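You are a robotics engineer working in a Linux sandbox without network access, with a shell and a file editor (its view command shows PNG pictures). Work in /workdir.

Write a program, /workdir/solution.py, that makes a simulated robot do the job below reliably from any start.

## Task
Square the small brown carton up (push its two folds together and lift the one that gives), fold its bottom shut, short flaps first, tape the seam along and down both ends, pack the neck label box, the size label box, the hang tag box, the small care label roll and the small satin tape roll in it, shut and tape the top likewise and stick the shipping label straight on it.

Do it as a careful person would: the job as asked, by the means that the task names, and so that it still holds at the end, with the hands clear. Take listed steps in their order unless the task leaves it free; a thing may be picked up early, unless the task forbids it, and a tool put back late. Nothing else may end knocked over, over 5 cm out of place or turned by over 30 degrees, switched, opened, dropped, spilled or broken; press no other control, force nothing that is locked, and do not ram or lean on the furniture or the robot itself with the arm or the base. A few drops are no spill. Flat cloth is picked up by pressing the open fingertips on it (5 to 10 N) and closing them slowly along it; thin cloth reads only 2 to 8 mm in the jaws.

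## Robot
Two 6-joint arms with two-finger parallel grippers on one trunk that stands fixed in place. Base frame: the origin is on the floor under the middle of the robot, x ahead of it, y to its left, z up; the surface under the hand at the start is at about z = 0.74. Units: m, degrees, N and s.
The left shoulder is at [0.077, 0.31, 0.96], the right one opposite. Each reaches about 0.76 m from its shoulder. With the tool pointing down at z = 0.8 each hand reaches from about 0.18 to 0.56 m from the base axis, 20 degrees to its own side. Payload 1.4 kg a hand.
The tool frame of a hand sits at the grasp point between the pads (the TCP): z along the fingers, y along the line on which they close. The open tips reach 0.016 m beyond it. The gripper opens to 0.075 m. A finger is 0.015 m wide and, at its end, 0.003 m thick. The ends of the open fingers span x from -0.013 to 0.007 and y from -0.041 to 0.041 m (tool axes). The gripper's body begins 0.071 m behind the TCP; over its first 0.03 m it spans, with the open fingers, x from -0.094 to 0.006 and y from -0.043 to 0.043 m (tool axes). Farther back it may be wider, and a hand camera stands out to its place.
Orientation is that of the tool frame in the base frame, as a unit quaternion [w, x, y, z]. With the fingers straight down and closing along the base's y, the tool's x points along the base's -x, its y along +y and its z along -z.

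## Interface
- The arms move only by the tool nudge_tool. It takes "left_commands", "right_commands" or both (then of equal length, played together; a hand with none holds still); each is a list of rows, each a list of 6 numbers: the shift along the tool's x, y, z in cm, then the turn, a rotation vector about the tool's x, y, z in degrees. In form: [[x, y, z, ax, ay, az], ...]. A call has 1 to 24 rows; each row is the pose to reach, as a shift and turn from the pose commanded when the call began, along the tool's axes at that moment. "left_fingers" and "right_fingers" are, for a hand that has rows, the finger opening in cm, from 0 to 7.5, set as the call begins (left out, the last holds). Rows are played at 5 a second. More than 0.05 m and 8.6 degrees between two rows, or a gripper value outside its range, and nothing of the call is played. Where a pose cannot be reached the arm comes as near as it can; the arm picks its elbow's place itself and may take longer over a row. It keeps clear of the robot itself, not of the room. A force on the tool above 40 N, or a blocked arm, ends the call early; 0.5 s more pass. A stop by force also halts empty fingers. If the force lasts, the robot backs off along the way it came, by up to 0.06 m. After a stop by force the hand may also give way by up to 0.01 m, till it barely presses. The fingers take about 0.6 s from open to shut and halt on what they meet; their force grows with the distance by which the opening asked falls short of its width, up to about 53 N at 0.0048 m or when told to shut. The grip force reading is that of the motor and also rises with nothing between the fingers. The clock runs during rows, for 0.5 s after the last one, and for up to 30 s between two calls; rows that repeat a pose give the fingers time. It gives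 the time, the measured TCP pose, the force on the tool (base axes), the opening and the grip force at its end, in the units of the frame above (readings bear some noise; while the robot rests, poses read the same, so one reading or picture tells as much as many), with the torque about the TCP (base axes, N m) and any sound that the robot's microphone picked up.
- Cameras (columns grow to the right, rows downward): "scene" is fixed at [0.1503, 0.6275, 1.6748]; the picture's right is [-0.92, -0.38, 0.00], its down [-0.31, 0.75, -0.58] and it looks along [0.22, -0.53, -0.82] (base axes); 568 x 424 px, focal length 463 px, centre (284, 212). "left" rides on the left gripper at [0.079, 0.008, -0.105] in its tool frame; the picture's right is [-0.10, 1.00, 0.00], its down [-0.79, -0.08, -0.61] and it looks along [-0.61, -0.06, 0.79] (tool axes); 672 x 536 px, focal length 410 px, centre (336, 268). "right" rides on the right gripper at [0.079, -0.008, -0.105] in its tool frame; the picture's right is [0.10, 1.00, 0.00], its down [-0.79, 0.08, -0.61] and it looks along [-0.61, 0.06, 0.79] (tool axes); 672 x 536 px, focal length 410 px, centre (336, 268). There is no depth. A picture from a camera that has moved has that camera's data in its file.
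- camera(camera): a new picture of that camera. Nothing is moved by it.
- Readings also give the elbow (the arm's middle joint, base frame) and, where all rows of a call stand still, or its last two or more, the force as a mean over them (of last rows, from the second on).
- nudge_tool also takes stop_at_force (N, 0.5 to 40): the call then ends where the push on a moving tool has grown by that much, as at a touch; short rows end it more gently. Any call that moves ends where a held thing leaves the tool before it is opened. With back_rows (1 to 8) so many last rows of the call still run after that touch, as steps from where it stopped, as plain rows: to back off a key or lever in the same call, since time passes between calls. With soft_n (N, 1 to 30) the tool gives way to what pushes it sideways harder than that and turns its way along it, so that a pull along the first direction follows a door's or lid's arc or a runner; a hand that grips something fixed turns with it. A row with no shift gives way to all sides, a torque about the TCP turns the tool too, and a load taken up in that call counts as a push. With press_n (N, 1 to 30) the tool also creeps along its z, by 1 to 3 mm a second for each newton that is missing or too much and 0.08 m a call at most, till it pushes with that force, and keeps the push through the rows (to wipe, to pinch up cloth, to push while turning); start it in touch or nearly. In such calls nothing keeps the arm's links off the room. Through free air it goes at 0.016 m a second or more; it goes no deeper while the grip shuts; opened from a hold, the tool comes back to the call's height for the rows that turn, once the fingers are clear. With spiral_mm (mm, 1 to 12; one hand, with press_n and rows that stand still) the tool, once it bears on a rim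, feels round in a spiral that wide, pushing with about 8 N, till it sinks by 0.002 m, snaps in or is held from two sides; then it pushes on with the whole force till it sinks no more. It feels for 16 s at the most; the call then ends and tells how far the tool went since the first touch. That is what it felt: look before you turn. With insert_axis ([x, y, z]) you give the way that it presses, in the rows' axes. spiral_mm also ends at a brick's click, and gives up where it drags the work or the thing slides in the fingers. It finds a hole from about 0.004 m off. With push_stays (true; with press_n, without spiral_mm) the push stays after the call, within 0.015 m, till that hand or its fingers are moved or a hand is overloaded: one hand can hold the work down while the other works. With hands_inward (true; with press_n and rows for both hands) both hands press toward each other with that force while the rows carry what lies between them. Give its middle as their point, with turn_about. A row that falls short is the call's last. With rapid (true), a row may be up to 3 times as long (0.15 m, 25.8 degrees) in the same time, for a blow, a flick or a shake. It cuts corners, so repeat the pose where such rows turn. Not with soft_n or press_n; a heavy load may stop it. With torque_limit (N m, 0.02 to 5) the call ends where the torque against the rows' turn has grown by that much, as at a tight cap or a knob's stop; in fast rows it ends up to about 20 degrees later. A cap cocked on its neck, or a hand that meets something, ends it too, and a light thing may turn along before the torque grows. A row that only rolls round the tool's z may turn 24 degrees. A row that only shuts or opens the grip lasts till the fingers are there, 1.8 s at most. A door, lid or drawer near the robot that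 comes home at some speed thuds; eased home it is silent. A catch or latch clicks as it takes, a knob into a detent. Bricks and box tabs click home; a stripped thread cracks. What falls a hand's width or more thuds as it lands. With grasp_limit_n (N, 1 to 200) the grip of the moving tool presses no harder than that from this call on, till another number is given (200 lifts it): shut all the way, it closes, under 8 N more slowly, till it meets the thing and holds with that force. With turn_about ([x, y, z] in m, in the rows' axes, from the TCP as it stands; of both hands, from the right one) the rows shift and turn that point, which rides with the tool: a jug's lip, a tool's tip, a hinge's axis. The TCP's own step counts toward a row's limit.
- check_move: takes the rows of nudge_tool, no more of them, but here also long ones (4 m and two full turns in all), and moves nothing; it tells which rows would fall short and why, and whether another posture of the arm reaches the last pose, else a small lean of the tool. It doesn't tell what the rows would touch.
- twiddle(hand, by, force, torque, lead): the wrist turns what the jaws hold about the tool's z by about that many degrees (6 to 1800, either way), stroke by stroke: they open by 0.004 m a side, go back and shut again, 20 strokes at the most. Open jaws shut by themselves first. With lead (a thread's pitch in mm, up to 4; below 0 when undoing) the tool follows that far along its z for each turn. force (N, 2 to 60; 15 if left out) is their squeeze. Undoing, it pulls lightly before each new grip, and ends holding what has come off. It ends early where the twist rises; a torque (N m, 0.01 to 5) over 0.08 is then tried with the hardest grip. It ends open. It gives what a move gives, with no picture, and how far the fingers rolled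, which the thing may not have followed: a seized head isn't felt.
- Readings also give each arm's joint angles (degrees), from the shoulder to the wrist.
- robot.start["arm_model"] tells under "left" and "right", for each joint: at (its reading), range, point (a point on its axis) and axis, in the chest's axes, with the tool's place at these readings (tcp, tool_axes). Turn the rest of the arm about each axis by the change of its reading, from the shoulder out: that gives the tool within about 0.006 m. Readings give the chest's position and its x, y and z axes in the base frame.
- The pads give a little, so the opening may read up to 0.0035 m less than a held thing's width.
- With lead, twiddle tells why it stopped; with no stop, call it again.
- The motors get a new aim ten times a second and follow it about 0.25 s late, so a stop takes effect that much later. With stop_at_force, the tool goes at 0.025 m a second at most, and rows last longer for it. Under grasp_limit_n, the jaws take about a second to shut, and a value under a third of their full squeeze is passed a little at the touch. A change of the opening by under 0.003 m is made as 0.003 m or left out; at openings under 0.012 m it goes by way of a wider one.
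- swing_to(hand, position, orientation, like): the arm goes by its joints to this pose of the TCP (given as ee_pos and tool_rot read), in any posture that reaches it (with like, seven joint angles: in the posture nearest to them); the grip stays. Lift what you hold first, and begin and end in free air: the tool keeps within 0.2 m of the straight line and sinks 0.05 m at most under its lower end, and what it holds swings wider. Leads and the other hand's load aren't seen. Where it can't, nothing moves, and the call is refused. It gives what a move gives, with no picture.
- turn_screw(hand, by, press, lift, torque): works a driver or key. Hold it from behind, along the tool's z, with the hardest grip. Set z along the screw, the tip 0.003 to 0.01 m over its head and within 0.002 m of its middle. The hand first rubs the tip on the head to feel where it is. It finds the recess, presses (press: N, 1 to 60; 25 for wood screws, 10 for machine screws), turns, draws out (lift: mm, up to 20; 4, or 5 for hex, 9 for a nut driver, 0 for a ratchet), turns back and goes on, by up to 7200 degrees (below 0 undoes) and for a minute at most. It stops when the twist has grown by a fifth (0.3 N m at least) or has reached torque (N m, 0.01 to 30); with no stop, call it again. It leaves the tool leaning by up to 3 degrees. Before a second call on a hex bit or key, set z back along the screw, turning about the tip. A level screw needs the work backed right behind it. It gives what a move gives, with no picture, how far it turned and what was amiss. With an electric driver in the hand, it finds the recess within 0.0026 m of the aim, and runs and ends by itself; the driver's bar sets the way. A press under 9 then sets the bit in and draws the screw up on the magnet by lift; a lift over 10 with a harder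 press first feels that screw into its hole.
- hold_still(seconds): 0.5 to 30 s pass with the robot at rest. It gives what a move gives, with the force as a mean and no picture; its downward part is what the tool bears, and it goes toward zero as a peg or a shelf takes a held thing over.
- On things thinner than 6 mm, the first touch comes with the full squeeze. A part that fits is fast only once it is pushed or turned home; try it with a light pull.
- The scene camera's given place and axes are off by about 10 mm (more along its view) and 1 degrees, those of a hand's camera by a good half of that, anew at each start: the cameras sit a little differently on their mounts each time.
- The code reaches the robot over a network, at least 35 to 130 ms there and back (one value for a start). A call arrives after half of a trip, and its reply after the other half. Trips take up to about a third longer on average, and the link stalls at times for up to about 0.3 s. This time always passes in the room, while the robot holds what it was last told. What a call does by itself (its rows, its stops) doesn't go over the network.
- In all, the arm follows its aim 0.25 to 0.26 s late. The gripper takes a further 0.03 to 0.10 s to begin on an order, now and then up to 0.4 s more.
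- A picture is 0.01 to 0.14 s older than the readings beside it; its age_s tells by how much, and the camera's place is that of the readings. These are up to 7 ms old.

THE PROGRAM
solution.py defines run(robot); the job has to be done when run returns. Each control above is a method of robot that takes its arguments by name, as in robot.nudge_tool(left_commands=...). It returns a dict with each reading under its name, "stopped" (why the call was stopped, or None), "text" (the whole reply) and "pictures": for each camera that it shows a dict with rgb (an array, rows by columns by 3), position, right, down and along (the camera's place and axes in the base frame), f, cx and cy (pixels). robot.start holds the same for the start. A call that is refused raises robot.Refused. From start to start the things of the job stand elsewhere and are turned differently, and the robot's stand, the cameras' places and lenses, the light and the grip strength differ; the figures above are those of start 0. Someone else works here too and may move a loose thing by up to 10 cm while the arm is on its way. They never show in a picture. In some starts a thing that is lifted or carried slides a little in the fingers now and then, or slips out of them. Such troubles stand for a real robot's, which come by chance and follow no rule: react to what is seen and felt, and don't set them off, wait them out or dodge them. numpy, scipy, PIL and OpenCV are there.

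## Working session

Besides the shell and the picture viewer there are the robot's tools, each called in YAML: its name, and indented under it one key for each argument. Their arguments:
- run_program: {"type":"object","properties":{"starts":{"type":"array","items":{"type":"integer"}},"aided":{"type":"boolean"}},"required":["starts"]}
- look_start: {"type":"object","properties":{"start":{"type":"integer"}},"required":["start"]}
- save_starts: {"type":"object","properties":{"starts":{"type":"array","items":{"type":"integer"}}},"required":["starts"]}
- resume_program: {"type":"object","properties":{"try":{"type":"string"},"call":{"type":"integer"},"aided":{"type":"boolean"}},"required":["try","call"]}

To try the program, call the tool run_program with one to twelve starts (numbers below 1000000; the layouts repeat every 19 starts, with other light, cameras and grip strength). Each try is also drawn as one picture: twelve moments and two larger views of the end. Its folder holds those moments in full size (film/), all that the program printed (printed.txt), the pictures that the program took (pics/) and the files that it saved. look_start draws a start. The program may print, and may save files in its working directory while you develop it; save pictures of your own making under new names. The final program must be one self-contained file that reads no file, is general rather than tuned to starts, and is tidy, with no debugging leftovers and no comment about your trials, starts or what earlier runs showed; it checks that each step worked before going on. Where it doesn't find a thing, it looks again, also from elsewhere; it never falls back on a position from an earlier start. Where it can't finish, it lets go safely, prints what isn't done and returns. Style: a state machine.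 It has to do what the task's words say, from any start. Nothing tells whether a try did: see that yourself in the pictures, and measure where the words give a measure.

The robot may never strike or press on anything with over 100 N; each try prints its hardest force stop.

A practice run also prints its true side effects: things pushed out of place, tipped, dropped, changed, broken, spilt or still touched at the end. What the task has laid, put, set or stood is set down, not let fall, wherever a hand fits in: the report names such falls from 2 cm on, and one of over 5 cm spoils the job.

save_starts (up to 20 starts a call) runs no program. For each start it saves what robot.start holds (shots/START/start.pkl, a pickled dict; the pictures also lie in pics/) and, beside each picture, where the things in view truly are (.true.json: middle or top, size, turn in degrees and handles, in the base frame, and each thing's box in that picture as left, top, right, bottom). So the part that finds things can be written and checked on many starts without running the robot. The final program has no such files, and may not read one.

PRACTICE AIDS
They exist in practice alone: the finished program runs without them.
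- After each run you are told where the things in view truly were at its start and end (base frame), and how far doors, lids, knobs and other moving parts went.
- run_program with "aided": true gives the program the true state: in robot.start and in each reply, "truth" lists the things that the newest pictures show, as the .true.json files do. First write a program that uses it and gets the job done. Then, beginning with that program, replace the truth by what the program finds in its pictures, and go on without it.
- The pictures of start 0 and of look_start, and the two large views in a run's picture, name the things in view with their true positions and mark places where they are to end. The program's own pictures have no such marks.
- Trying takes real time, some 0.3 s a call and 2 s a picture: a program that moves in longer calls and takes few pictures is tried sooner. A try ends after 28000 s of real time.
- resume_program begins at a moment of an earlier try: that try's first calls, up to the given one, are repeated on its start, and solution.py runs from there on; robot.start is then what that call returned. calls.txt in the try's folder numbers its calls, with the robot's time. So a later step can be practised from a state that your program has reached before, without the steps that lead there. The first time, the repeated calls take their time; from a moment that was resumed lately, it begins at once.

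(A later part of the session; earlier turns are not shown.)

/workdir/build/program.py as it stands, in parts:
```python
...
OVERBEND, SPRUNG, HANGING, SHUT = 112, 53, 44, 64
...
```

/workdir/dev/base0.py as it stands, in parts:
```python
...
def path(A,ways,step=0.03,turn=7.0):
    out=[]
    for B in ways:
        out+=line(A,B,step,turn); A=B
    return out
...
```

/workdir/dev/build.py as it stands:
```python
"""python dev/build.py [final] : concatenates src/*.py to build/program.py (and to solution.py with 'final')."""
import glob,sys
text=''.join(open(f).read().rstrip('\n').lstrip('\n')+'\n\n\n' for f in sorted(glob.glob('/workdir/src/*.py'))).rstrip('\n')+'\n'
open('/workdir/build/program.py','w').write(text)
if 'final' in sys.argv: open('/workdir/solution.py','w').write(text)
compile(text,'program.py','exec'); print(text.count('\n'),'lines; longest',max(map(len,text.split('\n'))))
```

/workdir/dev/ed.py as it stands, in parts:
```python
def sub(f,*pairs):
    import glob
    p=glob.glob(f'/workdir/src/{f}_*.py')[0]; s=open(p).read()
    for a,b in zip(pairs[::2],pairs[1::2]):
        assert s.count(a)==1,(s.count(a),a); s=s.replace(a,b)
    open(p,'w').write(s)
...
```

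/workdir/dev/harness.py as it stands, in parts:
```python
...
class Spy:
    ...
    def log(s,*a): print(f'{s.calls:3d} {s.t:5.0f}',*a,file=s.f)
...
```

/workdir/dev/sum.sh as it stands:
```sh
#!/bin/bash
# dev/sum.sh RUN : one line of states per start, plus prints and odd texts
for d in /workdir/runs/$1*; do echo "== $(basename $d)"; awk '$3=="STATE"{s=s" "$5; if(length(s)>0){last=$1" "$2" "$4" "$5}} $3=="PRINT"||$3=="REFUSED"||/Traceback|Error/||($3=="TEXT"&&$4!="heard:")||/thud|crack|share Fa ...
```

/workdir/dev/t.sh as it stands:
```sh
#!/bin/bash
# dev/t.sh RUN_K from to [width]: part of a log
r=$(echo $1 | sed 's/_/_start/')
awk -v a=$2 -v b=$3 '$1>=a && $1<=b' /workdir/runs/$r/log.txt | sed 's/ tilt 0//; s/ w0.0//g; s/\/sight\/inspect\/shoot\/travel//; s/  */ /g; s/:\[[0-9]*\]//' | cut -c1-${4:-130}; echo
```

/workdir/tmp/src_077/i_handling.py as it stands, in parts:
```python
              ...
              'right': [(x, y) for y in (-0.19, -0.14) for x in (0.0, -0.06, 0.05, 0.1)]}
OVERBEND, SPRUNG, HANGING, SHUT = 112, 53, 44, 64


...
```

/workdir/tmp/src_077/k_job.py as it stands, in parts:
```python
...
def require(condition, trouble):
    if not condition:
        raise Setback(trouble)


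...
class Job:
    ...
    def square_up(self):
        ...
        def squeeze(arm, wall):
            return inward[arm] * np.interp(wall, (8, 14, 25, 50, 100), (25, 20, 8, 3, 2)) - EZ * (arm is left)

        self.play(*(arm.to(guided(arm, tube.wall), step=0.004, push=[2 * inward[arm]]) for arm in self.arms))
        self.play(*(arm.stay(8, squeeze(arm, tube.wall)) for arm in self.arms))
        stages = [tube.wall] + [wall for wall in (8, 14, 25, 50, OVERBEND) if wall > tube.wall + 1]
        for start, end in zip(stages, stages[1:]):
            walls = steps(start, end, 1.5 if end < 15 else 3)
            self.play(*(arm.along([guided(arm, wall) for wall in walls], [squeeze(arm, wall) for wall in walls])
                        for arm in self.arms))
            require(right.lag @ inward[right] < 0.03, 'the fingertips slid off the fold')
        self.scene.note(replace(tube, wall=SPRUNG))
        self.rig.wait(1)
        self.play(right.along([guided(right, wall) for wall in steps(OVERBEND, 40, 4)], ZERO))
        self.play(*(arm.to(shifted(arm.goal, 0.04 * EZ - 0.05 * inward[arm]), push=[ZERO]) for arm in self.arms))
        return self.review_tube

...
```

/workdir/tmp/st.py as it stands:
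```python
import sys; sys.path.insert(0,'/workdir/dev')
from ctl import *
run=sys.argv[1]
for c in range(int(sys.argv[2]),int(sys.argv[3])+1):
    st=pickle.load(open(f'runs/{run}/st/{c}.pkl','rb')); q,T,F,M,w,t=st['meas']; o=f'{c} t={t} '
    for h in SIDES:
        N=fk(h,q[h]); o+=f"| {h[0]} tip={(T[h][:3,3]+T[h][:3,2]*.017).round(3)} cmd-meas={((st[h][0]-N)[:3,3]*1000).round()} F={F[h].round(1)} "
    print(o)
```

```bash
cd /workdir && cat src/h_eyes.py; dev/sum.sh 077
```

```text
# ------------------------------------------------------------------------------------------ finding things

PLACE = {'x': 0.015, 'y': 0.015, 'yaw': 6}
HINT, MATCH, SURE = 0.3, 0.55, 0.75
UNSEEN = [block((0.17, -0.9, TABLE), (1.1, 0.9, 0.87)), block((0.62, -0.9, TABLE), (1.1, 0.9, 1.1))]
SURVEY = (((0.36, 0.36), (0.36, -0.47)), ((0.6, 0.32), (0.62, -0.36)), ((0.42, 0.1), (0.62, -0.08)))
OUTSKIRTS = ((0.45, -0.62), (0.2, -0.62), (0.0, -0.65), (0.7, -0.55), (0.38, -0.2), (0.3, 0.52), (0.55, 0.52),
             (0.25, 0.15), (0.72, 0.1))


def find(thing, views, spreads, others):
    """Searches whole pictures for a thing; its best fit and how well that matches."""
    evidence = [Evidence(view, thing, others) for view in views]
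    marks = [apply(inverse(pose(rot_z(thing.yaw), (thing.x, thing.y, 0))), mark) for mark in thing.marks()]
    points = np.vstack(marks)
    middle, size = (points.min(0) + points.max(0)) / 2, np.ptp(points[:, :2], axis=0).max()
    parts = [mark.mean(0) for mark in marks] if len(marks) < 3 else [middle]

    def guess(point, yaw, part=middle):
        return thing.placed((*(point - rot_z(yaw) @ part)[:2], yaw))

    def promise(point):
        near = sorted(evidence, key=lambda item: -item.amount(point, size / 2))[:3]
        guesses = [guess(point, yaw, part) for yaw in thing.turns(point) for part in parts]
        covers = [sum(item.overlap(each.marks()) for item in near) for each in guesses]
        order = np.argsort(covers)[::-1]
        area = sum(item.view.cover(guesses[order[0]].marks()).sum() for item in near)
        return max(covers) / (1 + area), [guesses[k] for k in order[:4]], near

    spreads = thing.unknowns({**spreads, 'x': size / 6, 'y': size / 6, 'yaw': 15})
    patches = [(abs(math.log(count / (1 + item.view.cover(guess(point, 0).marks()).sum()))), point)
               for item in evidence for point, count in item.view.blobs(item.score > 0, middle[2])]
    spots, best = [], (thing, 0.0)
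    for misfit, point in sorted(patches, key=lambda patch: patch[0]):
        if misfit < 1.5 and len(spots) < 30 and all(math.dist(point, spot) > size / 3 for spot in spots):
            spots.append(point)
    for _, guesses, near in sorted(map(promise, spots), key=lambda lead: -lead[0])[:4]:
        rough = max((search(each, near, spreads) for each in guesses), key=lambda result: result[1])[0]
        best = max(best, refine(rough, near, spreads), key=lambda result: result[1])
        if best[1] > SURE:
            break
    return best


class Table:
    """Where the table top is, from the pixels that show it and those that show the floor beside it."""
    CORNER, CELL = vec(-0.2, -0.85), 0.01

    def __init__(self, views):
        cells = np.stack(np.meshgrid(np.arange(102), np.arange(155), 0, indexing='ij'), -1)[:, :, 0]
        cells = cells * self.CELL + (*self.CORNER, TABLE)
        top, floor = (sum(lookup(view.has(colour), view.pixels(cells)).astype(int) for view in views)
                      for colour in (Colour.TABLE, Colour.FLOOR))
        mask = cv2.morphologyEx((top > 3 * floor).astype(np.uint8), cv2.MORPH_OPEN, disc(2))
        _, labels, stats, _ = cv2.connectedComponentsWithStats(mask)
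        areas = stats[1:, 4]
        if not len(areas) or areas.max() < 500:
            raise Setback('the table was not seen')
        large = np.isin(labels, 1 + np.flatnonzero(areas > areas.max() / 4)).astype(np.uint8)
        inside = cv2.fillConvexPoly(np.zeros_like(mask), cv2.convexHull(cv2.findNonZero(large)), 1)
        inside[cv2.morphologyEx((floor > top).astype(np.uint8), cv2.MORPH_OPEN, disc(2)) > 0] = 0
        within, without = (cv2.distanceTransform(part, cv2.DIST_L2, 5) for part in (inside, 1 - inside))
        self.depth = (within - without) * self.CELL

    def margin(self, points):
        """How far inside the table's edge each point lies."""
        cells = np.clip(np.rint((points[..., :2] - self.CORNER) / self.CELL), 0, np.subtract(self.depth.shape, 1))
        return self.depth[cells[..., 0].astype(int), cells[..., 1].astype(int)]


def patch(x, y):
    return lattice([block((x - 0.15, y - 0.15, TABLE), (x + 0.15, y + 0.15, TABLE))], 0.075)


class Eyes:
    """Takes the hand cameras to where they see things, and keeps the scene up to date."""

    def __init__(self, rig, scene):
        self.rig, self.scene = rig, scene

    def shoot(self, subjects, boxes, distances=(0.42, 0.56), elevations=(50, 88), earlier=(), side=EZ):
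        """A picture by each arm of the points given for it, rather from one side and not as the earlier ones."""
        goals = {}
        for arm, points in subjects.items():
            other = self.rig.other(arm)
            Q, cameras, shown = viewpoints(arm, points, distances, elevations, boxes,
                                           Body(other, goals[other], OPEN) if other in goals else at_rest(other))
            novelty = np.min([np.linalg.norm(cameras[:, :3, 3] - view.camera[:3, 3], axis=1) for view in earlier]
                             + [np.full(len(Q), 0.15)], axis=0)
            merit = 4 * shown + 8 * novelty - cameras[:, :3, 2] @ side - np.abs(Q - arm.aim).max(1) / 150
            if len(Q):
                goals[arm] = Q[np.argmax(merit)]
        if goals:
            self.rig.travel(goals, boxes, grip=OPEN, rest=1)
        return [self.rig.photograph(arm) for arm in goals]

    def survey(self):
        """Calibrates the arms against the flat carton, finds every thing and gives the table."""
        self.scene.clear()
        views = [view for spots in SURVEY
                 for view in self.shoot({arm: patch(*spot) for arm, spot in zip(self.rig.arms, spots)}, UNSEEN)]
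        blank = self.rough_blank(views)
        for arm in self.rig.arms:
            views += self.walk_round(arm, blank)
        self.scene.note(calibrate(self.rig.arms, views, blank))
        board, quality = find(Board(0, 0, 0), views, {}, self.scene.values())
        if quality > HINT:
            self.scene.note(board)
        plainest_first = sorted(GOODS, key=lambda good: isinstance(good, PrintedRoll))
        for thing in (Gun(0.45, -0.5, 0), Label(0.6, -0.3, 0), *plainest_first):
            self.seek(thing, views, self.rig.arms, UNSEEN)
        label = self.scene['shipping label']
        self.scene.note(label.placed(self.scene.note(self.feeder_under(label, views)).place))
        return Table(views)

    @staticmethod
    def feeder_under(label, views):
        """The feeder is at that end of the label where the pictures show least else than its dark colour."""
        def doubt(feeder):
            pixels = [view.flags[view.cover(feeder.solids()) & ~view.cover(label.solids(), 3) & view.clear]
                      for view in views]
            return np.mean(np.concatenate(pixels) != int(feeder.colour))

        return min((Feeder(label.x, label.y, wrap(label.yaw + turn)) for turn in (0, 180)), key=doubt)

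    @staticmethod
    def rough_blank(views):
        """The flat carton is by far the largest patch of card."""
        patches = [(size * math.dist(point, view.camera[:3, 3]) ** 2, point) for view in views
                   for point, size in view.blobs(view.has(Colour.CARD), TABLE)]
        if not patches:
            raise Setback('the flat carton was not found')
        point = max(patches, key=lambda each: each[0])[1]
        evidence = [Evidence(view, Carton(0, 0, 0)) for view in views]
        guesses = [Carton(*(point + rot_z(yaw) @ EY * WIDTH / 2)[:2], yaw) for yaw in range(-50, 51, 25)]
        return max((search(guess, evidence, {'x': 0.04, 'y': 0.04, 'yaw': 15}) for guess in guesses),
                   key=lambda result: result[1])[0]

    def walk_round(self, arm, blank):
        """Pictures of the flat carton from postures as unlike each other as can be."""
        other = self.rig.other(arm)
        self.rig.travel({other: other.rest}, UNSEEN)
        points = np.array([blank.at(0, y, z) for y in np.linspace(-0.185, 0.185, 6) for z in (-0.127, 0.127)])
        Q, _, shown = viewpoints(arm, points, (0.27, 0.48), (38, 88), UNSEEN, at_rest(other))
        if not len(Q):
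            raise Setback('the flat carton cannot be looked at')
        Q, chosen, views = Q[shown >= min(0.7, np.percentile(shown, 80))], [arm.aim], []
        for _ in range(8):
            unlike = np.linalg.norm((Q[:, None] - np.array(chosen)) * (1.5, 1.5, 1, 1, 1.5, 0.6), axis=2).min(1)
            chosen.append(Q[np.argmax(unlike)])
        while len(chosen) > 1:
            nearest = 1 + np.argmin(np.abs(np.array(chosen[1:]) - arm.aim).max(1))
            self.rig.travel({arm: chosen.pop(nearest)}, UNSEEN, rest=1)
            views.append(self.rig.photograph(arm))
        return views

    def seek(self, thing, views, arms, boxes):
        """Finds a thing in the pictures at hand, or else looks over the table for it, adding to them."""
        def nearest(spot):
            return min(arms, key=lambda arm: math.dist(arm.root[:2], spot))

        spots = sorted([*OUTSKIRTS, *sum(SURVEY, ())], key=lambda spot: math.dist(spot, thing.place[:2]))
        new, others = views, self.scene.others(thing)
        while True:
            found, quality = find(thing, new, {}, others) if new else (None, 0.0)
            if HINT < quality < SURE:
                closer = self.inspect(found, [nearest(found.place[:2])], boxes, earlier=views)
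                found, quality = find(thing, closer, {}, others)
                views += closer
            if quality > MATCH:
                return self.scene.note(found)
            if not spots:
                raise Setback(f'the {thing.name} was not found')
            spot = spots.pop(0)
            new = self.shoot({nearest(spot): patch(*spot)}, boxes + self.scene.boxes(), (0.36, 0.56), earlier=views)
            views += new

    def inspect(self, thing, arms, boxes, further=0.0, earlier=()):
        """Pictures of a thing from as near as shows the whole of it."""
        points = thing.points()[::3 if isinstance(thing, Carton) else 1]
        size = np.ptp(points, axis=0).max()
        distances = (0.17 + 0.45 * size + further, 0.3 + 0.6 * size + further)
        return self.shoot(dict.fromkeys(arms, points), boxes + self.scene.boxes(), distances, (40, 80), earlier)

    def match(self, states, views, spreads):
        """The thing as the pictures show it, starting from the states that it may be in; or None."""
        others, best = self.scene.others(states[0]), (None, MATCH)
        for fitting, state in itertools.product((fit, find), states):
            found, quality = fitting(state, views, state.unknowns(spreads), others)
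            if quality > best[1]:
                best = replace(found, yaw=state.yaw + wrap(found.yaw - state.yaw, state.period)), quality
            if best[1] > SURE or (best[0] and state is states[-1]):
                return self.scene.note(best[0])
        return None

    def sight(self, thing, arms, otherwise=(), **spreads):
        """A thing that is expected in that state, or else in others, or None; spreads name what may differ."""
        views = []
        self.scene.note(thing)
        for further in (0.0, 0.08):
            views += self.inspect(thing, arms, [], further, views)
            found = views and self.match([thing, *otherwise], views, {**PLACE, **spreads})
            if found:
                return found
        return None

    def look(self, thing, arms, otherwise=(), **spreads):
        """Like sight, but a thing that is not where it was is searched for."""
        found = self.sight(thing, arms, otherwise, **spreads)
        if not found and isinstance(thing, Carton):
            raise Setback('the carton does not look as it should')
        return found or self.seek(thing, [], arms, [])

    def glance(self, good, arm):
        """A last look from where the hand hovers, in case the good has been moved meanwhile."""
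        found = self.match([good], [self.rig.photograph(arm)], {**PLACE, 'base': 0.003})
        if found:
            self.scene.note(replace(found, base=TABLE))
        return found

    def taped(self, points, aside, normal, arm):
        """Whether the points on the carton are redder than the card aside of them, or glint; None if unseen."""
        for view in self.shoot({arm: points}, self.scene.boxes(), (0.2, 0.36), (20, 85), side=3 * unit(normal + EZ)):
            beside = np.vstack([points + aside, points - aside])
            facing = unit(view.camera[:3, 3] - points.mean(0)) @ normal > 0.2
            if facing and min(view.shows(points), view.shows(beside)) > 0.4:
                red, green, blue = np.log(view.colours(points) / np.median(view.colours(beside), axis=0)).T
                return bool(np.mean((red - green > 0.08) | (blue > 0.25)) > 0.8)
        return None
== 077_start1
  [96 154 4 clear_space]  96   154 PRINT there is no better place for the hang tag box yet
  [96 154 4 clear_space]  96   154 PRINT there is no better place for the care label roll yet
  [96 154 4 clear_space]  96   154 PRINT there is no better place for the satin tape roll yet
  [287 540 23 review_turn] 292   547     share False pic 78
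  [334 633 29 pack] 340   647 PRINT pack: the hang tag box is not where it was
  [366 696 32 pack] 375   721   TEXT heard: thud
  [366 696 32 pack] 375   721   TEXT stopped in row 7 (left hand): the held thing left the tool; the commanded pose is now the measured one
  [366 696 32 pack] 377   723 PRINT pack: a move was stopped (stopped in row 7 (left hand): the held thing left the tool; the commanded pose is now the measured one)
  [383 732 34 pack] 413   789 PRINT pack: the hang tag box was not found
  [419 798 36 pack] 448   853 PRINT pack: the hang tag box was not found
  last: 451 857 37 review_turn | 451 857
== 077_start12
  [102 151 6 square_up] 109   164   TEXT stopped in row 4 (right hand): the arm was blocked (hand on something outside); the commanded pose is now the measured one
  [102 151 6 square_up] 111   166 PRINT square_up: a move was stopped (stopped in row 4 (right hand): the arm was blocked (hand on something outside); the commanded pose is now the measured one)
  [135 195 10 square_up] 142   209   TEXT stopped in row 4 (right hand): the arm was blocked (hand on something outside); the commanded pose is now the measured one
  [135 195 10 square_up] 144   210 PRINT square_up: a move was stopped (stopped in row 4 (right hand): the arm was blocked (hand on something outside); the commanded pose is now the measured one)
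  [153 220 13 square_up] 159   232   TEXT stopped in row 4 (right hand): the arm was blocked (hand on something outside); the commanded pose is now the measured one
  [153 220 13 square_up] 161   233 PRINT square_up: a move was stopped (stopped in row 4 (right hand): the arm was blocked (hand on something outside); the commanded pose is now the measured one)
  [321 542 30 check_tape] 332   555     share False pic 87
  [321 542 30 check_tape] 332   555 PRINT check_tape: tape is missing toward the right end
  last: 335 559 31 review_flaps | 335 559
== 077_start13
  [249 465 22 review_turn] 254   472     share False pic 65
  last: 491 927 49 withdraw | 492 933
== 077_start17
  [0 0 0 survey] 156   184 PRINT survey: the shipping label was not found
  [276 338 4 clear_space] 278   340 PRINT clear_space: the satin tape roll is not where it was
  [383 537 19 fold_far_flap] 390   553 PRINT fold_far_flap: the far flap did not fold
  [396 560 21 fold_short_flaps] 402   578 PRINT fold_short_flaps: the right flap did not fold
  last: 405 582 22 review_flaps | 405 582
== 077_start2
  [309 518 22 review_turn] 322   539     share False pic 92
  [510 906 44 stick_label] 580   988 PRINT stick_label: the shipping label was not found
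  last: 634 1082 50 withdraw | 635 1087
== 077_start4
  [254 451 20 check_tape] 268   466     share False pic 71
  [254 451 20 check_tape] 268   466 PRINT check_tape: tape is missing toward the left end
  [312 541 23 check_tape] 344   568     share False pic 92
  [312 541 23 check_tape] 344   568 PRINT check_tape: tape is missing toward the right end
  [357 579 25 tape] 364   592   TEXT stopped in row 9 (right hand): the held thing left the tool; the commanded pose is now the measured one
  [357 579 25 tape] 366   594 PRINT tape: a move was stopped (stopped in row 9 (right hand): the held thing left the tool; the commanded pose is now the measured one)
  [465 740 31 review_turn] 477   751     share False pic 130
  [631 1056 51 tape] 660  1125 PRINT tape: the tape broke on the way
  last: 663 1128 52 review_flaps | 663 1128
== 077_start6
  [86 156 6 square_up]  92   168   TEXT stopped in row 4 (right hand): the arm was blocked (hand on something outside); the commanded pose is now the measured one
  [86 156 6 square_up]  94   169 PRINT square_up: a move was stopped (stopped in row 4 (right hand): the arm was blocked (hand on something outside); the commanded pose is now the measured one)
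  [111 194 10 square_up] 117   206   TEXT stopped in row 4 (right hand): the arm was blocked (hand on something outside); the commanded pose is now the measured one
  [111 194 10 square_up] 119   208 PRINT square_up: a move was stopped (stopped in row 4 (right hand): the arm was blocked (hand on something outside); the commanded pose is now the measured one)
  [128 218 13 square_up] 134   231   TEXT stopped in row 4 (right hand): the arm was blocked (hand on something outside); the commanded pose is now the measured one
  [128 218 13 square_up] 136   233 PRINT square_up: a move was stopped (stopped in row 4 (right hand): the arm was blocked (hand on something outside); the commanded pose is now the measured one)
  [153 259 17 square_up] 159   270   TEXT stopped in row 4 (right hand): the arm was blocked (hand on something outside); the commanded pose is now the measured one
  [153 259 17 square_up] 161   272 PRINT square_up: a move was stopped (stopped in row 4 (right hand): the arm was blocked (hand on something outside); the commanded pose is now the measured one)
  last: 164 275 18 review_tube | 164 275
== 077_start8
  [102 172 5 clear_space] 106   178 PRINT clear_space: the care label roll is not where it was
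  [194 356 19 park_gun] 194   356 PRINT park_gun: no free way was found
  [197 368 20 park_gun] 197   368 PRINT park_gun: no free way was found
  [239 466 25 tape] 241   470 PRINT tape: no free way was found
  last: 244 481 26 review_flaps | 244 481
```

```bash
cd /workdir && dev/t.sh 077_6 86 94 170; dev/t.sh 077_13 60 85 170 | grep -A14 square_up | head -30; cat dev/st.py | head -40
```

```text
 86 156 fit q0.96 carton (454,154) -1.6 lying w2 n0 f0 r0 l0 | err (2,3,0) 1 r0 b0 l0 f0 [ov16]
 86 156 STATE 6 square_up
 87 160 square_up/travel L lag(-1,1,-3) R lag(-1,3,-3) | err (2,3,0) 1 W2 r0 l0
 88 161 square_up L lag(-5,-0,3) F[1, 0, 6] R lag(-4,-0,0) F[1, 0, 5] | err (2,3,0) 1 W2 r0 l0
 89 162 square_up L lag(-6,0,2) F[0, 0, 10] R lag(-4,-1,-0) F[2, 0, 8] | err (2,3,0) 1 W2 r0 l0
 90 163 square_up L lag(-4,-4,0) F[6, 4, -2] R lag(-4,-0,-0) F[-11, -9, 3] | err (1,2,0) 1 W2 l0 r0 b0
 91 166 square_up L lag(-6,-10,0) F[10, 27, -2] R lag(-4,8,1) F[-10, -31, 2] | err (2,2,0) 1 W2 l0 r0 b0
 92 168 TEXT stopped in row 4 (right hand): the arm was blocked (hand on something outside); the commanded pose is now the measured one
 94 169 square_up L lag(0,0,-0) F[0, 0, 0] R lag(0,0,0) F[0, 0, 1] | err (2,2,0) 1 W2 l0 r0 f0
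 94 169 PRINT square_up: a move was stopped (stopped in row 4 (right hand): the arm was blocked (hand on something outside); the commanded pose is now the measured one)

import sys; sys.path.insert(0,'/workdir/dev')
from offline import *
import glob
def state(run,n):
    d=pickle.load(open(min(glob.glob(f'/workdir/runs/{run}*/st/{n:03d}.pkl'),key=len),'rb')); return d['job']
def views_of(job,keep):
    out=[]
    for name,q,w,other,lens,f,png in keep:
        v=View.__new__(View); v.arm=getattr(job,name); v.q,v.width,v.other,v.lens,v.focal=q,w,other,lens,f; v.rgb=cv2.imdecode(png,1); v.flags=classify(v.rgb); v.place(); out.append(v)
    return out
def look_of(run,k):
    thing,r,keep,sc,n=pickle.load(open(min(glob.glob(f'/workdir/runs/{run}*/ov/{k}.pkl'),key=len),'rb')); job=state(run,max(n,1))
    return thing,r,views_of(job,keep),Scene(sc),job
```

```bash
cd /workdir && for k in 1 2 4 8 13 17 12; do echo "== $k"; grep -E "square_up " runs/077_start$k/log.txt | grep -v travel | sed 's/ tilt 0//; s/ w0.0//g; s/  */ /g; s/:\[[0-9]*\]//' | cut -c1-120 | tail -9 | head -6; done
```

```text
== 1
== 2
== 4
== 8
== 13
== 17
== 12
```

```bash
cd /workdir && for k in 1 2 4 8 13 17 12; do echo "== $k"; grep -E " square_up:" runs/077_start$k/log.txt | grep -v travel | sed 's/ tilt 0//; s/ w0.0//g; s/  */ /g; s/:\[[0-9]*\]//; s/| err ([-0-9,]*)//; s/ [rblf]-\?[0-9]\+//g' | cut -c1-120 | tail -8 | head -4; done
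```

```text
== 1
122 196 square_up L lag(-6,-12,3) F[-6, 25, 4] R lag(-2,7,-1) F[-10, -26, 2]  1 W2
123 198 square_up L lag(-6,-12,2) F[-6, 26, 4] R lag(-1,6,-0) F[-1, -23, -4]  1 W9
124 200 square_up L lag(-6,-11,2) F[-10, 21, 4] R lag(-1,5,2) F[0, -17, -2]  1 W15
125 201 square_up L lag(-5,-6,2) F[9, 2, -1] R lag(-0,1,0) F[-1, -5, -2]  1 W25
== 2
124 175 square_up L lag(1,-11,2) F[-8, 26, 4] R lag(1,9,-1) F[-7, -25, 3]  -0 W2
125 177 square_up L lag(0,-12,2) F[-7, 24, 3] R lag(1,9,-1) F[-1, -22, -3]  -0 W8
126 178 square_up L lag(1,-10,1) F[-6, 20, 3] R lag(1,7,1) F[-2, -15, -3]  -0 W15
127 180 square_up L lag(1,-6,1) F[11, 3, -2] R lag(-0,2,-1) F[-1, -6, -4]  -0 W23
== 4
134 191 square_up L lag(-6,-5,1) F[8, 24, -1] R lag(-3,16,-0) F[-6, -27, 2]  -1 W2
135 192 square_up L lag(-6,-6,1) F[8, 24, 0] R lag(-1,15,-3) F[-3, -24, -3]  0 W7
136 194 square_up L lag(-5,-4,1) F[9, 20, 0] R lag(-1,13,1) F[8, -12, 0]  0 W14
137 195 square_up L lag(-5,-0,-0) F[-5, 7, 5] R lag(2,7,-2) F[-2, -5, -4]  0 tilt 1 W22
== 8
151 256 square_up L lag(-6,-7,1) F[-8, 26, 3] R lag(-3,14,0) F[-9, -26, 2]  -0 W2
152 258 square_up L lag(-6,-7,2) F[-7, 26, 4] R lag(-2,13,-1) F[-2, -21, -4]  -0 W8
153 259 square_up L lag(-6,-5,1) F[-12, 21, 5] R lag(-1,12,2) F[-1, -15, -3]  -0 W15
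154 260 square_up L lag(-3,-2,2) F[9, 5, 0] R lag(-0,6,-0) F[0, -6, -4]  -0 tilt 1 W22
== 13
 95 161 square_up L lag(-5,-8,2) F[-10, 27, 3] R lag(-2,10,0) F[-7, -26, 3]  0 W2
 96 162 square_up L lag(-5,-8,1) F[-10, 26, 3] R lag(0,10,-1) F[-1, -23, -3]  1 W8
 97 164 square_up L lag(-5,-8,1) F[-6, 20, 4] R lag(1,9,2) F[0, -14, -2]  1 W15
 98 165 square_up L lag(-4,-4,1) F[9, 3, 0] R lag(-0,4,-1) F[-2, -6, -4]  0 W23
== 17
308 390 square_up L lag(-5,-10,1) F[-6, 26, 3] R lag(1,9,-0) F[-8, -25, 2]  0 W2
309 391 square_up L lag(-5,-10,1) F[-4, 26, 3] R lag(3,9,-1) F[-2, -21, -3]  0 W8
310 392 square_up L lag(-4,-9,1) F[-9, 21, 4] R lag(4,8,2) F[-2, -14, -2]  0 W15
311 394 square_up L lag(-3,-5,0) F[10, 2, 1] R lag(4,2,-1) F[-1, -6, -3]  0 W23
== 12
191 274 square_up L lag(-5,1,1) F[2, 28, 5] R lag(1,27,2) F[-5, -22, 2]  1 W2
192 276 square_up L lag(-5,1,1) F[-1, 27, 5] R lag(3,27,-2) F[-1, -19, -4]  2 W7
193 277 square_up L lag(-5,3,1) F[-4, 23, 5] R lag(7,24,-0) F[4, -12, -3]  2 W13
194 278 square_up L lag(-4,6,-0) F[2, 8, 6] R lag(4,13,-1) F[1, -3, -4]  2 tilt 5 W10
```

```bash
cd /workdir && cat dev/ed.py && python - <<'E'
import sys; sys.path.insert(0,'dev')
from ed import *
sub('k',"(8, 14, 25, 50, 100), (25, 20, 8, 3, 2))","(8, 14, 25, 50, 100), (SQUEEZE, SQUEEZE - 2, 8, 3, 2))")
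sub('i',"OVERBEND, SPRUNG, HANGING, SHUT = 112, 53, 44, 64","OVERBEND, SPRUNG, HANGING, SHUT = 112, 53, 44, 64\nSQUEEZE = 19")
E
python dev/build.py && cat > solution.py <<'E'
import sys; sys.path.insert(0,'/workdir/dev')
import harness
harness.P.SQUEEZE=14
def run(robot): harness.run(robot, resume=('077_start6',6), count=2)
E
```

```text
def sub(f,*pairs):
    import glob
    p=glob.glob(f'/workdir/src/{f}_*.py')[0]; s=open(p).read()
    for a,b in zip(pairs[::2],pairs[1::2]):
        assert s.count(a)==1,(s.count(a),a); s=s.replace(a,b)
    open(p,'w').write(s)
def between(f,a,b,new):
    import glob
    p=glob.glob(f'/workdir/src/{f}_*.py')[0]; s=open(p).read(); assert s.count(a)==1,(s.count(a),a)
    i=s.index(a); j=s.index(b,i+1) if b else len(s); open(p,'w').write(s[:i]+new+s[j:])
2669 lines; longest 124
```

resume_program:
  try: "077_start6"
  call: 86
  aided: true

```text
start 6: the program ran to its end; ended at 192 s after 17 calls; force stops 0; side effects: none; picture: runs/078_start6/film.png
truly, at the start (base frame, m): small brown carton middle [0.339, 0.008, 0.742], turned -123.0 degrees; neck label box middle [0.41, 0.203, 0.757], turned -78.0 degrees; small brown carton inside top [0.302, 0.033, 0.818], turned -123.0 degrees; size label box middle [0.212, 0.432, 0.755], turned -60.0 degrees; hang tag box middle [0.427, 0.453, 0.758], turned -14.0 degrees; small care label roll middle [0.389, 0.331, 0.756], turned -14.0 degrees; small satin tape roll middle [0.252, 0.277, 0.756], turned 135.0 degrees; shipping label middle [0.502, -0.223, 0.815], turned -92.0 degrees; small brown carton front bottom flap middle [0.265, 0.057, 0.742], turned to 0.0 degrees (shut 90.0, open 0.0); small brown carton left bottom flap middle [0.287, 0.084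, 0.748], turned to 0.0 degrees (shut 90.0, open 0.0); small brown carton left wall middle [0.359, 0.038, 0.748], turned to 2.0 degrees (shut 90.0, open 0.0); small brown carton back bottom flap middle [0.183, -0.069, 0.751], turned to 0.0 degrees (shut 90.0, open 0.0); small brown carton back wall middle [0.258, -0.117, 0.751], turned to 178.0 degrees (shut 90.0, open 0.0); small brown carton front top flap middle [0.414, -0.04, 0.742], turned to 0.0 degrees (shut 90.0, open 0.0); small brown carton left top flap middle [0.43, -0.008, 0.748], turned to 0.0 degrees (shut 90.0, open 0.0); small brown carton back top flap middle [0.332, -0.166, 0.751], turned to 0.0 degrees (shut 90.0, open 0.0)
truly, at the end (base frame, m): small brown carton middle [0.443, 0.168, 0.742], turned -92.0 degrees; neck label box middle [0.303, 0.398, 0.757], turned 81.0 degrees; small brown carton inside top [0.398, 0.169, 0.818], turned -92.0 degrees; size label box middle [0.212, 0.432, 0.755], turned -60.0 degrees; hang tag box middle [0.427, 0.453, 0.758], turned -14.0 degrees; small care label roll middle [0.389, 0.339, 0.756], turned -12.0 degrees; small satin tape roll middle [0.307, 0.5, 0.756], turned 179.0 degrees; shipping label middle [0.502, -0.223, 0.815], turned -92.0 degrees; small brown carton back bottom flap middle [0.35, 0.021, 0.751], turned to 0.3 degrees (shut 90.0, open 0.0); small brown carton right bottom flap middle [0.352, -0.015, 0.744], turned to 0.1 degrees (shut 90.0, open 0.0); small brown carton front bottom flap middle [0.354, 0.17, 0.742], turned to 0.2 degrees (shut 90.0, open 0.0); small brown carton back wall middle [0.438, 0.018, 0.751], turned to 178.0 degrees (shut 90.0, open 0.0); small brown carton left bottom flap middle [0.359, 0.205, 0.748],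 turned to 0.1 degrees (shut 90.0, open 0.0); small brown carton left wall middle [0.444, 0.203, 0.748], turned to 2.0 degrees (shut 90.0, open 0.0); small brown carton back top flap middle [0.527, 0.015, 0.751], turned to 0.2 degrees (shut 90.0, open 0.0); label feeder middle [0.535, -0.224, 0.777], turned -92.0 degrees
truly, parts that move: small brown carton front bottom flap turns from 90 (shut) to 0 (open) degrees: 0 at the start, 0 to 0.2 on the way, 0.2 at the end; small brown carton left bottom flap turns from 90 (shut) to 0 (open) degrees: 0 at the start, 0 to 0.1 on the way, 0.1 at the end; small brown carton left wall turns from 90 (shut) to 0 (open) degrees: 2 at the start, 2 to 2.1 on the way, 2 at the end; small brown carton back bottom flap turns from 90 (shut) to 0 (open) degrees: 0 at the start, 0 to 0.3 on the way, 0.3 at the end; small brown carton back wall turns from 90 (shut) to 0 (open) degrees: 178 at the start, 177.9 to 178 on the way, 178 at the end; small brown carton front top flap turns from 90 (shut) to 0 (open) degrees: 0 at the start, 0 to 0.2 on the way, 0.2 at the end; small brown carton left top flap turns from 90 (shut) to 0 (open) degrees: 0 at the start, 0 to 0.1 on the way, 0.1 at the end; small brown carton back top flap turns from 90 (shut) to 0 (open) degrees: 0 at the start, 0 to 0.6 on the way, 0.2 at the end
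end 8 drag_blank 0
```

```bash
cd /workdir && cat runs/078_start6/log.txt | sed 's/ tilt 0//; s/ w0.0//g; s/  */ /g; s/:\[[0-9]*\]//' | cut -c1-140; grep -n SQUEEZE src/*.py; cat solution.py
```

```text
 86 156 STATE 6 square_up
 87 160 square_up/travel L lag(0,1,-3) R lag(-1,3,-4) | err (2,3,0) 1 W2 r0 l0
 88 161 square_up L lag(-4,0,3) F[-1, 1, 7] R lag(-4,-1,-0) F[2, 0, 5] | err (2,3,0) 1 W2 r0 l0
 89 162 square_up L lag(-5,1,3) F[0, 0, 9] R lag(-4,-0,-0) F[7, 4, 9] | err (2,3,0) 1 W2 r0 l0
 90 163 square_up L lag(-3,-3,-0) F[8, 3, -3] R lag(-4,0,-0) F[-11, -7, 2] | err (2,3,0) 1 W2 l0 r0 b0
 91 165 square_up L lag(-4,-6,0) F[6, 15, -1] R lag(-4,5,0) F[-11, -20, 3] | err (2,3,0) 1 W2 l0 r0 b0
 92 167 square_up L lag(-5,-6,-0) F[7, 14, -2] R lag(-2,4,-4) F[0, -13, -4] | err (2,3,3) 1 tilt 2 W2 l0 r0 b0
 93 168 square_up L lag(-4,-6,0) F[9, 14, -2] R lag(-1,0,-5) F[8, -5, -3] | err (2,2,7) 1 tilt 4 W2 l0 r0 f0
 94 170 square_up L lag(-4,-4,-1) F[-10, 5, 4] R lag(1,-5,-0) F[-2, -8, -3] | err (3,4,16) 1 tilt 9 W2 l0 r0 f0
 95 172 square_up L lag(-3,-0,0) F[-8, 0, 4] R lag(-1,-30,-5) F[-11, -15, 0] | err (3,10,30) 1 tilt 16 W2 l0 r0 f0
 96 177 square_up L lag(3,38,3) F[-7, 12, 7] R lag(-6,-127,-12) F[-6, -28, 6] | err (7,51,34) -0 tilt 18 W2 l0 r0 b0
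 98 183 square_up R lag(-5,-3,-6) F[5, 4, 0] | err (2,16,2) -0 tilt 1 W2 l0 r0
 99 184 square_up L lag(1,2,-5) F[1, 0, -3] R lag(1,-3,-3) F[11, 5, 1] | err (1,15,0) -0 W2 l0 f0
 99 184 STATE 7 review_tube
101 192 review_tube/look/sight/inspect/shoot/travel L lag(1,-3,-1) R lag(-1,-1,-3) | err (1,15,0) -0 b0 r0 f0 l0 W2
103 192 fit q0.37 carton (455,167) -3.6 lying w36 n0 f0 r0 l0 | err (-1,2,0) 2 b0 r0 f0 l0 W2 [ov0]
103 192 fit q0.23 carton (374,10) -1.5 inverted w36 n0 f0 r0 l0 | err (125,97,-125) -0 b0 r0 f0 l0 W2 [ov1]
103 192 fit q0.90 carton (458,166) -2.0 lying w2 n0 f0 r0 l0 | err (-3,3,0) 0 b0 r0 f0 l0 W2 [ov2]
103 192 STATE 8 drag_blank
src/i_handling.py:6:SQUEEZE = 19
src/k_job.py:194:            return inward[arm] * np.interp(wall, (8, 14, 25, 50, 100), (SQUEEZE, SQUEEZE - 2, 8, 3, 2)) - EZ * (arm is left)
import sys; sys.path.insert(0,'/workdir/dev')
import harness
harness.P.SQUEEZE=14
def run(robot): harness.run(robot, resume=('077_start6',6), count=2)
```

```bash
cd /workdir && python - <<'E'
import sys; sys.path.insert(0,'dev')
from ed import *
sub('k',"require(right.lag @ inward[right] < 0.03, 'the fingertips slid off the fold')","require(abs(right.lag @ inward[right] - 0.005) < 0.028, 'the fold did not give')")
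E
python dev/build.py && cat > solution.py <<'E'
import sys; sys.path.insert(0,'/workdir/dev')
import harness
harness.P.SQUEEZE=18
def run(robot): harness.run(robot, resume=('077_start6',6), count=1)
E
cat > dev/l.sh <<'E'
#!/bin/bash
# dev/l.sh RUN_K [width]: whole log, short
r=$(echo $1 | sed 's/_/_start/')
sed 's/ tilt 0//; s/ w0.0//g; s/\/sight\/inspect\/shoot\/travel//; s/  */ /g; s/:\[[0-9]*\]//; s/ [rblf]-\?[01]\b//g' /workdir/runs/$r/log.txt | cut -c1-${2:-130}
E
chmod +x dev/l.sh
```

```text
2669 lines; longest 124
```

resume_program:
  try: "077_start6"
  call: 86
  aided: true

```text
start 6: the program ran to its end; ended at 185 s after 13 calls; force stops 0; side effects: none; picture: runs/079_start6/film.png
truly, at the start (base frame, m): small brown carton middle [0.339, 0.008, 0.742], turned -123.0 degrees; neck label box middle [0.41, 0.203, 0.757], turned -78.0 degrees; small brown carton inside top [0.302, 0.033, 0.818], turned -123.0 degrees; size label box middle [0.212, 0.432, 0.755], turned -60.0 degrees; hang tag box middle [0.427, 0.453, 0.758], turned -14.0 degrees; small care label roll middle [0.389, 0.331, 0.756], turned -14.0 degrees; small satin tape roll middle [0.252, 0.277, 0.756], turned 135.0 degrees; shipping label middle [0.502, -0.223, 0.815], turned -92.0 degrees; small brown carton front bottom flap middle [0.265, 0.057, 0.742], turned to 0.0 degrees (shut 90.0, open 0.0); small brown carton left bottom flap middle [0.287, 0.084, 0.748], turned to 0.0 degrees (shut 90.0, open 0.0); small brown carton left wall middle [0.359, 0.038, 0.748], turned to 2.0 degrees (shut 90.0, open 0.0); small brown carton back bottom flap middle [0.183, -0.069, 0.751], turned to 0.0 degrees (shut 90.0, open 0.0); small brown carton back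 wall middle [0.258, -0.117, 0.751], turned to 178.0 degrees (shut 90.0, open 0.0); small brown carton front top flap middle [0.414, -0.04, 0.742], turned to 0.0 degrees (shut 90.0, open 0.0); small brown carton left top flap middle [0.43, -0.008, 0.748], turned to 0.0 degrees (shut 90.0, open 0.0); small brown carton back top flap middle [0.332, -0.166, 0.751], turned to 0.0 degrees (shut 90.0, open 0.0)
truly, at the end (base frame, m): small brown carton middle [0.445, 0.156, 0.742], turned -91.0 degrees; neck label box middle [0.303, 0.398, 0.757], turned 81.0 degrees; small brown carton inside top [0.4, 0.157, 0.818], turned -91.0 degrees; size label box middle [0.212, 0.432, 0.755], turned -60.0 degrees; hang tag box middle [0.427, 0.453, 0.758], turned -14.0 degrees; small care label roll middle [0.389, 0.331, 0.756], turned -14.0 degrees; small satin tape roll middle [0.307, 0.5, 0.756], turned 179.0 degrees; shipping label middle [0.502, -0.223, 0.815], turned -92.0 degrees; small brown carton left wall middle [0.446, 0.226, 0.807], turned to 56.0 degrees (shut 90.0, open 0.0); small brown carton left bottom flap middle [0.361, 0.227, 0.807], turned to 0.0 degrees (shut 90.0, open 0.0); small brown carton left top flap middle [0.531, 0.224, 0.807], turned to 0.0 degrees (shut 90.0, open 0.0); small brown carton right wall middle [0.443, 0.002, 0.805], turned to 56.0 degrees (shut 90.0, open 0.0); small brown carton right bottom flap middle [0.358, 0.004, 0.805], turned to 0.0 degrees (shut 90.0, open 0.0); small brown carton right top flap middle [0.527, 0.001, 0.805], turned to -0.1 degrees (shut 90.0, open 0.0); label feeder middle [0.535, -0.224, 0.777], turned -92.0 degrees; small brown carton back wall middle [0.444, 0.072, 0.87], turned to 124.0 degrees (shut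 90.0, open 0.0)
truly, parts that move: small brown carton front bottom flap turns from 90 (shut) to 0 (open) degrees: 0 at the start, 0 to 0.1 on the way, 0.1 at the end; small brown carton left bottom flap turns from 90 (shut) to 0 (open) degrees: 0 at the start, 0 to 0 on the way, 0 at the end; small brown carton left wall turns from 90 (shut) to 0 (open) degrees: 2 at the start, 2 to 113.8 on the way, 56 at the end; small brown carton back bottom flap turns from 90 (shut) to 0 (open) degrees: 0 at the start, 0 to 0 on the way, 0 at the end; small brown carton back wall turns from 90 (shut) to 0 (open) degrees: 178 at the start, 66.2 to 178 on the way, 124 at the end; small brown carton front top flap turns from 90 (shut) to 0 (open) degrees: 0 at the start, 0 to 0 on the way, 0 at the end; small brown carton left top flap turns from 90 (shut) to 0 (open) degrees: 0 at the start, 0 to 0 on the way, 0 at the end; small brown carton back top flap turns from 90 (shut) to 0 (open) degrees: 0 at the start, 0 to 0 on the way, 0 at the end
end 7 review_tube 0
```

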